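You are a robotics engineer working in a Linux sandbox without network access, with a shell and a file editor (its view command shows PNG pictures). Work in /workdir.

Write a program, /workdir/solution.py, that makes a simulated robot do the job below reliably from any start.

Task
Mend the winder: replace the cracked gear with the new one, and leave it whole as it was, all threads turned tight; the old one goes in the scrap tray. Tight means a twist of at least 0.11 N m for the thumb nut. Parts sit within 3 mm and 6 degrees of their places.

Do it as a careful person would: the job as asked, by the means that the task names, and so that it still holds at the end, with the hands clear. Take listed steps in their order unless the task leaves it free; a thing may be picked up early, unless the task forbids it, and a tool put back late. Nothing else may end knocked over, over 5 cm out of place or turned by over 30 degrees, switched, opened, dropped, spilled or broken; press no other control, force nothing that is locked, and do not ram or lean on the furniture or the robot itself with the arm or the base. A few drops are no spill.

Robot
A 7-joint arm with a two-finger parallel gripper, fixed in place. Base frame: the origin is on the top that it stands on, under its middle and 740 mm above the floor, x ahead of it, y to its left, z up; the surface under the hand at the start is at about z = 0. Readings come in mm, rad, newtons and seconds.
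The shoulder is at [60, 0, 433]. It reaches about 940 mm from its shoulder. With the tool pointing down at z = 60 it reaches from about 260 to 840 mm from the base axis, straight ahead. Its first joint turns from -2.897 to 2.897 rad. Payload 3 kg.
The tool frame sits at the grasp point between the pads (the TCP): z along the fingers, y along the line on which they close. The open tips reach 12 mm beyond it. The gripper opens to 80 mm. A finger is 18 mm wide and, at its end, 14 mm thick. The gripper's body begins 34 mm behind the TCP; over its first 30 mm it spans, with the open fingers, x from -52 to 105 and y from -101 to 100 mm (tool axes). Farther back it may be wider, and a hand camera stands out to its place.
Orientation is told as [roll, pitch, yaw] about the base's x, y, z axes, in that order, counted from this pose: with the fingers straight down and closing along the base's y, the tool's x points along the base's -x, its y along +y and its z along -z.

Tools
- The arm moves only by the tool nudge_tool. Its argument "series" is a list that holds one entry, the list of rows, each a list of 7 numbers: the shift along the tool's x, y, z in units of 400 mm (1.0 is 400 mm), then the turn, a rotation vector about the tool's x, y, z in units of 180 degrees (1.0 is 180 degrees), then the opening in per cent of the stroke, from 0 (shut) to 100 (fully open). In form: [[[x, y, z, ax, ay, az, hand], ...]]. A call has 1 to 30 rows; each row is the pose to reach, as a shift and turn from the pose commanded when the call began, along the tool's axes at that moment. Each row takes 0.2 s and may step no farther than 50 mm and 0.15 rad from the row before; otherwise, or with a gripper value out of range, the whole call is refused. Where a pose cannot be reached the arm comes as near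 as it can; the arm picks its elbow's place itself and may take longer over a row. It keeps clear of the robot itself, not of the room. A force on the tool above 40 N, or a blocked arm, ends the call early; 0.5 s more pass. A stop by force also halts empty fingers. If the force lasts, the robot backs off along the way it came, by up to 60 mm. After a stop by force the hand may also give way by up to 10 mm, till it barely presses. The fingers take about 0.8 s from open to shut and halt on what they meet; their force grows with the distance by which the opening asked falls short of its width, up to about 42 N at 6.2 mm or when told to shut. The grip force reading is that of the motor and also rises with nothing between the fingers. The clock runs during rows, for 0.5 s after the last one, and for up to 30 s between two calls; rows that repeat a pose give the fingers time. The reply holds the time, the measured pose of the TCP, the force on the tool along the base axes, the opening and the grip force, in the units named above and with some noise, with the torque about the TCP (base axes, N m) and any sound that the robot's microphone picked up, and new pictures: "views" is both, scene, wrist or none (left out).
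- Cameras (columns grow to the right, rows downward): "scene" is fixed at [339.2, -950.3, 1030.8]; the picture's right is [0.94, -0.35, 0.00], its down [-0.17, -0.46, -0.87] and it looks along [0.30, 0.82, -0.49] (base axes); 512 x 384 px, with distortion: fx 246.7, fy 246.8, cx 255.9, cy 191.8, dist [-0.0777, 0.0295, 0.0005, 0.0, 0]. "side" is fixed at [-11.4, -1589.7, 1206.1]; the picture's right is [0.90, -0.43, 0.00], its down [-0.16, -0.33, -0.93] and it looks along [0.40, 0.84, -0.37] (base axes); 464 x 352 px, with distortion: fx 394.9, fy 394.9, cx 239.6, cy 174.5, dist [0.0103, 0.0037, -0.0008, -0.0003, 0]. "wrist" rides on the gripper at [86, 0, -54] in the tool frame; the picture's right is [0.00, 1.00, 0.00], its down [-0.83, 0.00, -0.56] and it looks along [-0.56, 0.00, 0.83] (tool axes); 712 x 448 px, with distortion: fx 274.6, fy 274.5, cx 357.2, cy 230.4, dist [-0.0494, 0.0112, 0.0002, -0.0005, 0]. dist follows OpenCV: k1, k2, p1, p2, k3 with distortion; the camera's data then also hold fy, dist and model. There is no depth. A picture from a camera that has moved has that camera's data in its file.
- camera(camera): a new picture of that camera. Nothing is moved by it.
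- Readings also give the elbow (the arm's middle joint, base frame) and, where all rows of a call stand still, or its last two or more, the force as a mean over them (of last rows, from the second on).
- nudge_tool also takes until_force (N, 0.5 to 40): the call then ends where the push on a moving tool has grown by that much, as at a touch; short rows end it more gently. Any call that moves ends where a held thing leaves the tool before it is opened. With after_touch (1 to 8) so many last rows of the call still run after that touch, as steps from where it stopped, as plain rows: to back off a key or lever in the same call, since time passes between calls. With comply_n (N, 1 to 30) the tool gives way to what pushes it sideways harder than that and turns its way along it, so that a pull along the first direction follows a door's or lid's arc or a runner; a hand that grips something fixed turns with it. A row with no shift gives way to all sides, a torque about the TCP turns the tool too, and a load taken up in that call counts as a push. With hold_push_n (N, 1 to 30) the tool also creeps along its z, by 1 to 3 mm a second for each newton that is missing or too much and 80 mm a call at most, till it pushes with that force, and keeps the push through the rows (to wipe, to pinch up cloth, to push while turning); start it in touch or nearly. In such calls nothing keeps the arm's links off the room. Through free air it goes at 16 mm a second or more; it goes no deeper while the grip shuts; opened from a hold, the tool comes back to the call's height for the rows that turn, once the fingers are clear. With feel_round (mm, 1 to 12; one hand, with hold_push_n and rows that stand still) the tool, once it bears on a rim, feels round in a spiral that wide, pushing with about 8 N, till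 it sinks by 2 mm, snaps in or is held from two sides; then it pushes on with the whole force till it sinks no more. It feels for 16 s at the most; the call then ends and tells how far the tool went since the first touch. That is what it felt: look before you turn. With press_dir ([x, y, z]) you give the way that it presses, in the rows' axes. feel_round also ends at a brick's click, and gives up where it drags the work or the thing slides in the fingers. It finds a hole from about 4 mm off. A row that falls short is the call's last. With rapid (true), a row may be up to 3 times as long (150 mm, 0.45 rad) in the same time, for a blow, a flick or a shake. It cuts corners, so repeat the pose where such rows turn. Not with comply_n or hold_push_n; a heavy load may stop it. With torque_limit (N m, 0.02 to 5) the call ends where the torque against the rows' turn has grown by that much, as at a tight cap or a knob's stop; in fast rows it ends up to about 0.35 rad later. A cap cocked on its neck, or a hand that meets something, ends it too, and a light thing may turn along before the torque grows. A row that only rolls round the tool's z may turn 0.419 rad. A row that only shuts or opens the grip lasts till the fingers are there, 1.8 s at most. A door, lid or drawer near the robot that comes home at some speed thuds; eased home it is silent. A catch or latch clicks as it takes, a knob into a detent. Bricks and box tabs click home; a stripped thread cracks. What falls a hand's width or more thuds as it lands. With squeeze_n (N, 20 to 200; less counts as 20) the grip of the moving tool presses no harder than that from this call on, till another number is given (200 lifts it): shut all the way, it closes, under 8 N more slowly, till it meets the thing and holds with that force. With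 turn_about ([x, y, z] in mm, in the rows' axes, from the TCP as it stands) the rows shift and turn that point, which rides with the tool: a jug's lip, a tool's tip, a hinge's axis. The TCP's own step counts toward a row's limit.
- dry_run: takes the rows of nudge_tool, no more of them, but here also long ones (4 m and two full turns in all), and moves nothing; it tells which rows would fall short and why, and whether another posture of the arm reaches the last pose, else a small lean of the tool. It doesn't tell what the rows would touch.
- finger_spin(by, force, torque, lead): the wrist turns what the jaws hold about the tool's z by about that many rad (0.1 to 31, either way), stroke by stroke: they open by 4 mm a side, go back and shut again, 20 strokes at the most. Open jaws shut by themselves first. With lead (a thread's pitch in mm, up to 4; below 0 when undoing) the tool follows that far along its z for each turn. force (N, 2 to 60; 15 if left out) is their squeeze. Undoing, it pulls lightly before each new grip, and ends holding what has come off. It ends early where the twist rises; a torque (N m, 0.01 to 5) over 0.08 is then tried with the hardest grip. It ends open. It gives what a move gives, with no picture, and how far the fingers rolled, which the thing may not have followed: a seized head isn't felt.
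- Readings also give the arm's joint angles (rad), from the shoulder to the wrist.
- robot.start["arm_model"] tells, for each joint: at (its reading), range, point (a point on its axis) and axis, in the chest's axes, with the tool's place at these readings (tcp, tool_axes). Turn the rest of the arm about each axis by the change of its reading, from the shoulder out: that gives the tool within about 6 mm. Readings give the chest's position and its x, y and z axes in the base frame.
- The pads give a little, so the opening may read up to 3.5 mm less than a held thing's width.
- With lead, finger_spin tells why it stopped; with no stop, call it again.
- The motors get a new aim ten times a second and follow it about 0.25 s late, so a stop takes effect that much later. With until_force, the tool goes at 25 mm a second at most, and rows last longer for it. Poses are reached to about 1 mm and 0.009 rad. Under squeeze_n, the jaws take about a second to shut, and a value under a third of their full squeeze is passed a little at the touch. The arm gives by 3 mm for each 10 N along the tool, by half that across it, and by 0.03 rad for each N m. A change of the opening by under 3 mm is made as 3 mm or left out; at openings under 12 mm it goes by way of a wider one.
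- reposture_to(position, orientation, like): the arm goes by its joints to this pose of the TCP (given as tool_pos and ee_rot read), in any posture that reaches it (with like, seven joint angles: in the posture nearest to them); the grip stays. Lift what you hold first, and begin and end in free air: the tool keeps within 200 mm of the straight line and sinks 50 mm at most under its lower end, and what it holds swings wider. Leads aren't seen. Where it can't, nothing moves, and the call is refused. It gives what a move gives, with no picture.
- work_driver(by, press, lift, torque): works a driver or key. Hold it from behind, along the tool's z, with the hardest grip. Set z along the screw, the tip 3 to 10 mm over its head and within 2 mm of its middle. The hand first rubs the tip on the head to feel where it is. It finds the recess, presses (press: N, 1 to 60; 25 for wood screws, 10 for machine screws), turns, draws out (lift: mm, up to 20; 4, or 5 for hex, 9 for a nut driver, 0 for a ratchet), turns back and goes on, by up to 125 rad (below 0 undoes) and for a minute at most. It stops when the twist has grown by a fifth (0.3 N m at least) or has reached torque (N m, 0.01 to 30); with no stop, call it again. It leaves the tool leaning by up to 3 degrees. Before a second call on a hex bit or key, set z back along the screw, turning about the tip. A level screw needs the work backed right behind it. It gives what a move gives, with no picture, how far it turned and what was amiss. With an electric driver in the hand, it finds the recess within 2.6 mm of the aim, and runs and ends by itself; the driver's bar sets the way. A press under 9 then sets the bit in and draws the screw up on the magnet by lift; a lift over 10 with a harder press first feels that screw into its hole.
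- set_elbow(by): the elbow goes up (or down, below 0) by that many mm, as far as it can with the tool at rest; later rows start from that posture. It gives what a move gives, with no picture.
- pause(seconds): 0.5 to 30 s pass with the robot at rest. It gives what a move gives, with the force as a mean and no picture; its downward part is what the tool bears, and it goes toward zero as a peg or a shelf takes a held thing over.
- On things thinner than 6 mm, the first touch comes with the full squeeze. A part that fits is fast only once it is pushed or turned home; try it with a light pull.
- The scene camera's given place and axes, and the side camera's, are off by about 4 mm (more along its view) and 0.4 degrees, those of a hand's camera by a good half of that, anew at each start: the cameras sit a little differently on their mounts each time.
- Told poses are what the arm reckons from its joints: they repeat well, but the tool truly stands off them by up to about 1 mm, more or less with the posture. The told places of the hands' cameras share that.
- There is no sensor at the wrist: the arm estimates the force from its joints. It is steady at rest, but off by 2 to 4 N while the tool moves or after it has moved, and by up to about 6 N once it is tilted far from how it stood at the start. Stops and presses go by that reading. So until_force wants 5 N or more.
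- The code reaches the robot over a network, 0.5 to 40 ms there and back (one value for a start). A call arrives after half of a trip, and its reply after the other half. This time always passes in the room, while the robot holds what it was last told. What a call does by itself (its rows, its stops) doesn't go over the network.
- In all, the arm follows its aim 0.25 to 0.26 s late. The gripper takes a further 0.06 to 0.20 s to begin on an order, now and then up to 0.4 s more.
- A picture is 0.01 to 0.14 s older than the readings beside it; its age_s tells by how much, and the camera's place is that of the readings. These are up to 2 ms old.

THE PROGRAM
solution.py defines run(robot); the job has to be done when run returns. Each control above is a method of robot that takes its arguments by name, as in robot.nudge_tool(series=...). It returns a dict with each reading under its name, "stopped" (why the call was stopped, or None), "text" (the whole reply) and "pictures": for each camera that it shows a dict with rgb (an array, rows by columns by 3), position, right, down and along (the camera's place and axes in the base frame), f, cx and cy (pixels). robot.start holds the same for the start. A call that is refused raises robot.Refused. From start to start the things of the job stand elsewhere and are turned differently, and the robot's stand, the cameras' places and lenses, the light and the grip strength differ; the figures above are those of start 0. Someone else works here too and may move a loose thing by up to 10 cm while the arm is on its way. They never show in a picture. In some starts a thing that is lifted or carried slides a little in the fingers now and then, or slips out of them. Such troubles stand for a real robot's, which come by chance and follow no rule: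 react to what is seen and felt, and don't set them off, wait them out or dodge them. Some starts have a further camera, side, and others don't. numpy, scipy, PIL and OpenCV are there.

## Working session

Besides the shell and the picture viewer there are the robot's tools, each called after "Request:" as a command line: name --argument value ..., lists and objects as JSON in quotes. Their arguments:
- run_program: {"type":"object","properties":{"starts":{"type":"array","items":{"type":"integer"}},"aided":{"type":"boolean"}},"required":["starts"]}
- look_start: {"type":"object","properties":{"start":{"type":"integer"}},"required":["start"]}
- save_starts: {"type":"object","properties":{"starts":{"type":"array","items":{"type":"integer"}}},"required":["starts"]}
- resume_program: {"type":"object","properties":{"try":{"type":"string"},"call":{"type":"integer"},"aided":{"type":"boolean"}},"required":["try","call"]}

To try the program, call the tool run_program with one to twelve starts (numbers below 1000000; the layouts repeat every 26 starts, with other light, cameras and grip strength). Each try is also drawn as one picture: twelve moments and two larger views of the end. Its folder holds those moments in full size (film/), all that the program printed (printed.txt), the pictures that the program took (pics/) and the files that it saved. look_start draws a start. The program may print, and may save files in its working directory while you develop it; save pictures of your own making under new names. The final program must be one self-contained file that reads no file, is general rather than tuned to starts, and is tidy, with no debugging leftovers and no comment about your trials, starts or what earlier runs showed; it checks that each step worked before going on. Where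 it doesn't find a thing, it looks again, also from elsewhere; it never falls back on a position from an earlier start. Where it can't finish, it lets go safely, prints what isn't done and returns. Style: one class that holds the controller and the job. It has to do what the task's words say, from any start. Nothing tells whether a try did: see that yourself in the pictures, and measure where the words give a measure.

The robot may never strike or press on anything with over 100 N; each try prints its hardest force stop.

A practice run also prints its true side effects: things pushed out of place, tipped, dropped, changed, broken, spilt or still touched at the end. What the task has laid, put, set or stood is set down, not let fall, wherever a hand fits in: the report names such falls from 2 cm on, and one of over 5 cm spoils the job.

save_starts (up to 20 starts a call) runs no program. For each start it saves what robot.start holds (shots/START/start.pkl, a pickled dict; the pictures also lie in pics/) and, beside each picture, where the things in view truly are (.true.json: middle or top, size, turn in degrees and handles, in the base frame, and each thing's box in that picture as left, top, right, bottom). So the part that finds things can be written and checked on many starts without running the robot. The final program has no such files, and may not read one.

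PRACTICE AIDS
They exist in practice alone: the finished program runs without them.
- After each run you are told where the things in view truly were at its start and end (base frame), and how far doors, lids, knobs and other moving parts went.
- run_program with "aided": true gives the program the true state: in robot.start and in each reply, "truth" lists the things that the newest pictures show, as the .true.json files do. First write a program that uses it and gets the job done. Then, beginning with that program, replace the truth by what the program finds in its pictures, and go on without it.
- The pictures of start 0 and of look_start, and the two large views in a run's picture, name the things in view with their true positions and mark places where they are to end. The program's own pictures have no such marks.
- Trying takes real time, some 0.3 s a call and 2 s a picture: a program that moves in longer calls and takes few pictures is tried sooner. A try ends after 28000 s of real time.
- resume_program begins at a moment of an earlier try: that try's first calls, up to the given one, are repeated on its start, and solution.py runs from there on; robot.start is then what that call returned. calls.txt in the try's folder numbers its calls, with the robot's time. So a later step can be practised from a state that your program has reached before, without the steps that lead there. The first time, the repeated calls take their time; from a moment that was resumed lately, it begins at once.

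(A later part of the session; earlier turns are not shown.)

View /tmp/m999999.png

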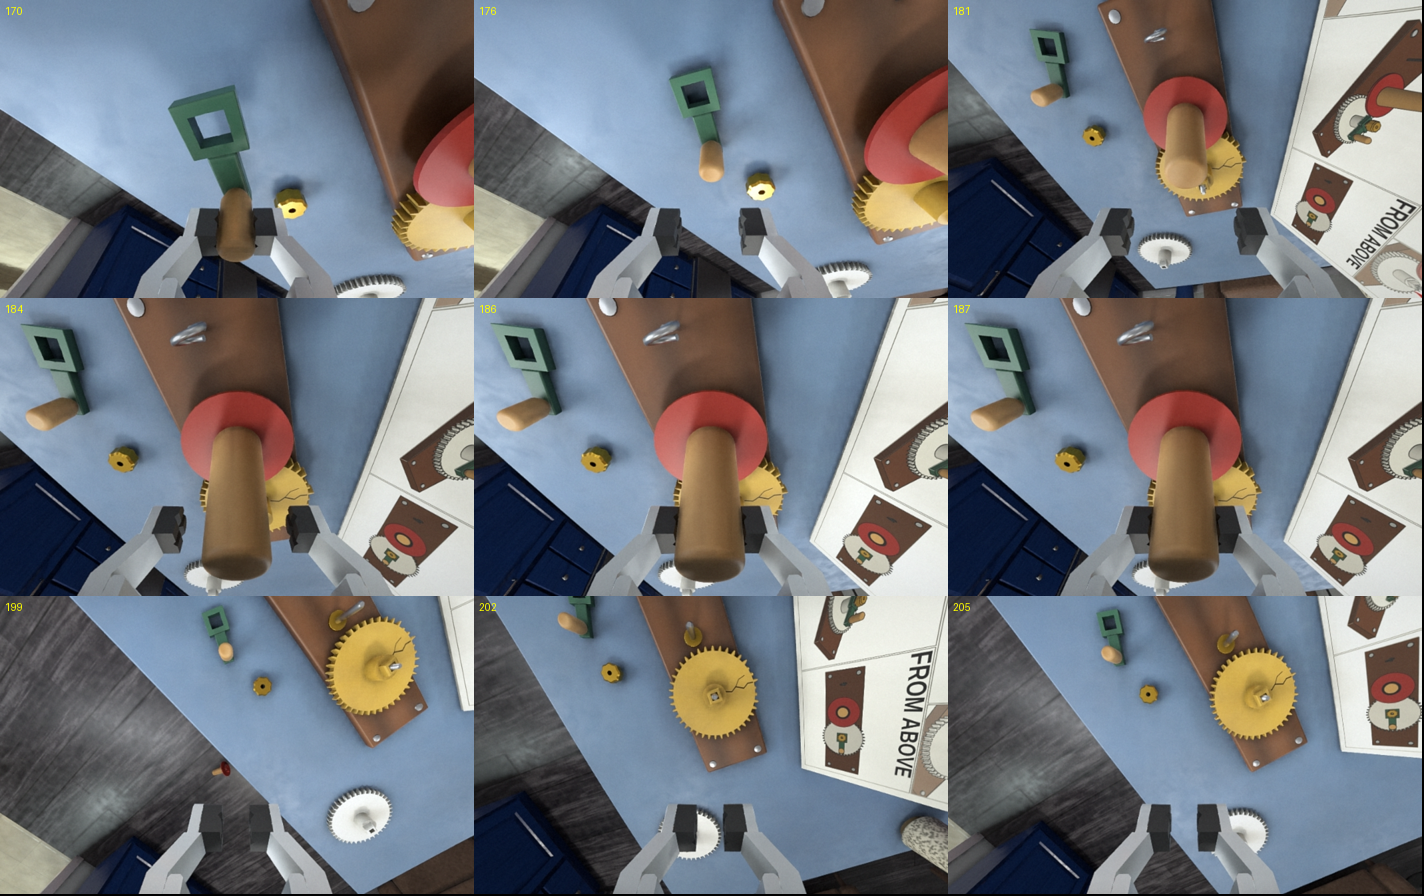

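```bash
cd /workdir && python3 -m py_compile solution.py && echo compiles
echo "--- file access / leftovers"; grep -nE "open\(|pickle|imread|imwrite|\.save\(|truth|TODO|debug|start ?[0-9]+|trial" solution.py
echo "--- imports, classes, prints"; grep -nE "^(import|from|class) |print\(" solution.py
echo "--- tries of this exact file"
for d in runs/08[3-5]_*; do s=${d##*_}; same=$(cmp -s $d/solution.py solution.py && echo same || echo DIFFERENT); n=$(ls -d runs/*_$s | wc -l); echo "$d $same times_tried=$n | $(grep -o 'twist of [0-9.]*' $d/printed.txt | tail -1) | slips=$(grep -cE 'slipped|slid' $d/printed.txt) | $(tail -1 $d/printed.txt | cut -c1-30)"; done
```

```text
compiles
--- file access / leftovers
--- imports, classes, prints
6:from contextlib import suppress
7:from itertools import product
8:from operator import itemgetter
9:from types import SimpleNamespace as Record
11:import cv2
12:import numpy as np
13:from scipy.spatial import ConvexHull
14:from scipy.spatial.transform import Rotation
798:class Trouble(Exception):
802:class WinderMender:
1626:        print(f'The nut holds a twist of {twist:.2f} N m.')
1719:                print(f'Trouble: {trouble}.')
1760:        print('Not done: ' + ', '.join(step[0] for step in steps) + '.' if steps else 'The winder is mended.')
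--- tries of this exact file
runs/083_start532 same times_tried=1 | twist of 0.26 | slips=0 | The winder is mended.
runs/083_start533 same times_tried=1 | twist of 0.33 | slips=0 | The winder is mended.
runs/083_start534 same times_tried=1 | twist of 0.46 | slips=0 | The winder is mended.
runs/083_start535 same times_tried=1 | twist of 0.44 | slips=0 | The winder is mended.
runs/083_start536 same times_tried=1 | twist of 0.23 | slips=0 | The winder is mended.
runs/083_start537 same times_tried=1 | twist of 0.43 | slips=1 | The winder is mended.
runs/083_start538 same times_tried=1 | twist of 0.35 | slips=0 | The winder is mended.
runs/083_start539 same times_tried=1 | twist of 0.32 | slips=0 | The winder is mended.
runs/083_start540 same times_tried=1 | twist of 0.32 | slips=2 | The winder is mended.
runs/083_start541 same times_tried=1 | twist of 0.26 | slips=0 | The winder is mended.
runs/083_start542 same times_tried=1 | twist of 0.51 | slips=0 | The winder is mended.
runs/083_start543 same times_tried=1 | twist of 0.43 | slips=0 | The winder is mended.
runs/084_start544 same times_tried=1 | twist of 0.45 | slips=0 | The winder is mended.
runs/084_start545 same times_tried=1 | twist of 0.50 | slips=0 | The winder is mended.
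runs/084_start702 same times_tried=1 | twist of 0.34 | slips=0 | The winder is mended.
runs/084_start703 same times_tried=1 | twist of 0.40 | slips=0 | The winder is mended.
runs/084_start704 same times_tried=1 | twist of 0.37 | slips=0 | The winder is mended.
runs/084_start705 same times_tried=1 | twist of 0.35 | slips=0 | The winder is mended.
runs/084_start706 same times_tried=1 | twist of 0.34 | slips=0 | The winder is mended.
runs/084_start707 same times_tried=1 | twist of 0.37 | slips=1 | The winder is mended.
runs/084_start710 same times_tried=1 | twist of 0.31 | slips=0 | The winder is mended.
runs/084_start711 same times_tried=1 | twist of 0.39 | slips=1 | The winder is mended.
runs/084_start712 same times_tried=1 | twist of 0.23 | slips=0 | The winder is mended.
runs/084_start713 same times_tried=1 | twist of 0.29 | slips=0 | The winder is mended.
runs/085_start1001 same times_tried=1 | twist of 0.32 | slips=0 | The winder is mended.
runs/085_start1013 same times_tried=1 | twist of 0.54 | slips=0 | The winder is mended.
runs/085_start123456 same times_tried=1 | twist of 0.28 | slips=0 | The winder is mended.
runs/085_start2024 same times_tried=1 | twist of 0.44 | slips=0 | The winder is mended.
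runs/085_start3333 same times_tried=1 | twist of 0.24 | slips=0 | The winder is mended.
runs/085_start40404 same times_tried=1 | twist of 0.49 | slips=0 | The winder is mended.
runs/085_start708 same times_tried=1 | twist of 0.43 | slips=1 | The winder is mended.
runs/085_start709 same times_tried=1 | twist of 0.31 | slips=0 | The winder is mended.
runs/085_start777777 same times_tried=1 | twist of 0.52 | slips=1 | The winder is mended.
runs/085_start814 same times_tried=1 | twist of 0.35 | slips=0 | The winder is mended.
runs/085_start817 same times_tried=1 | twist of 0.46 | slips=0 | The winder is mended.
runs/085_start999999 same times_tried=1 |  | slips=1 | Not done: take the bobbin off,
```

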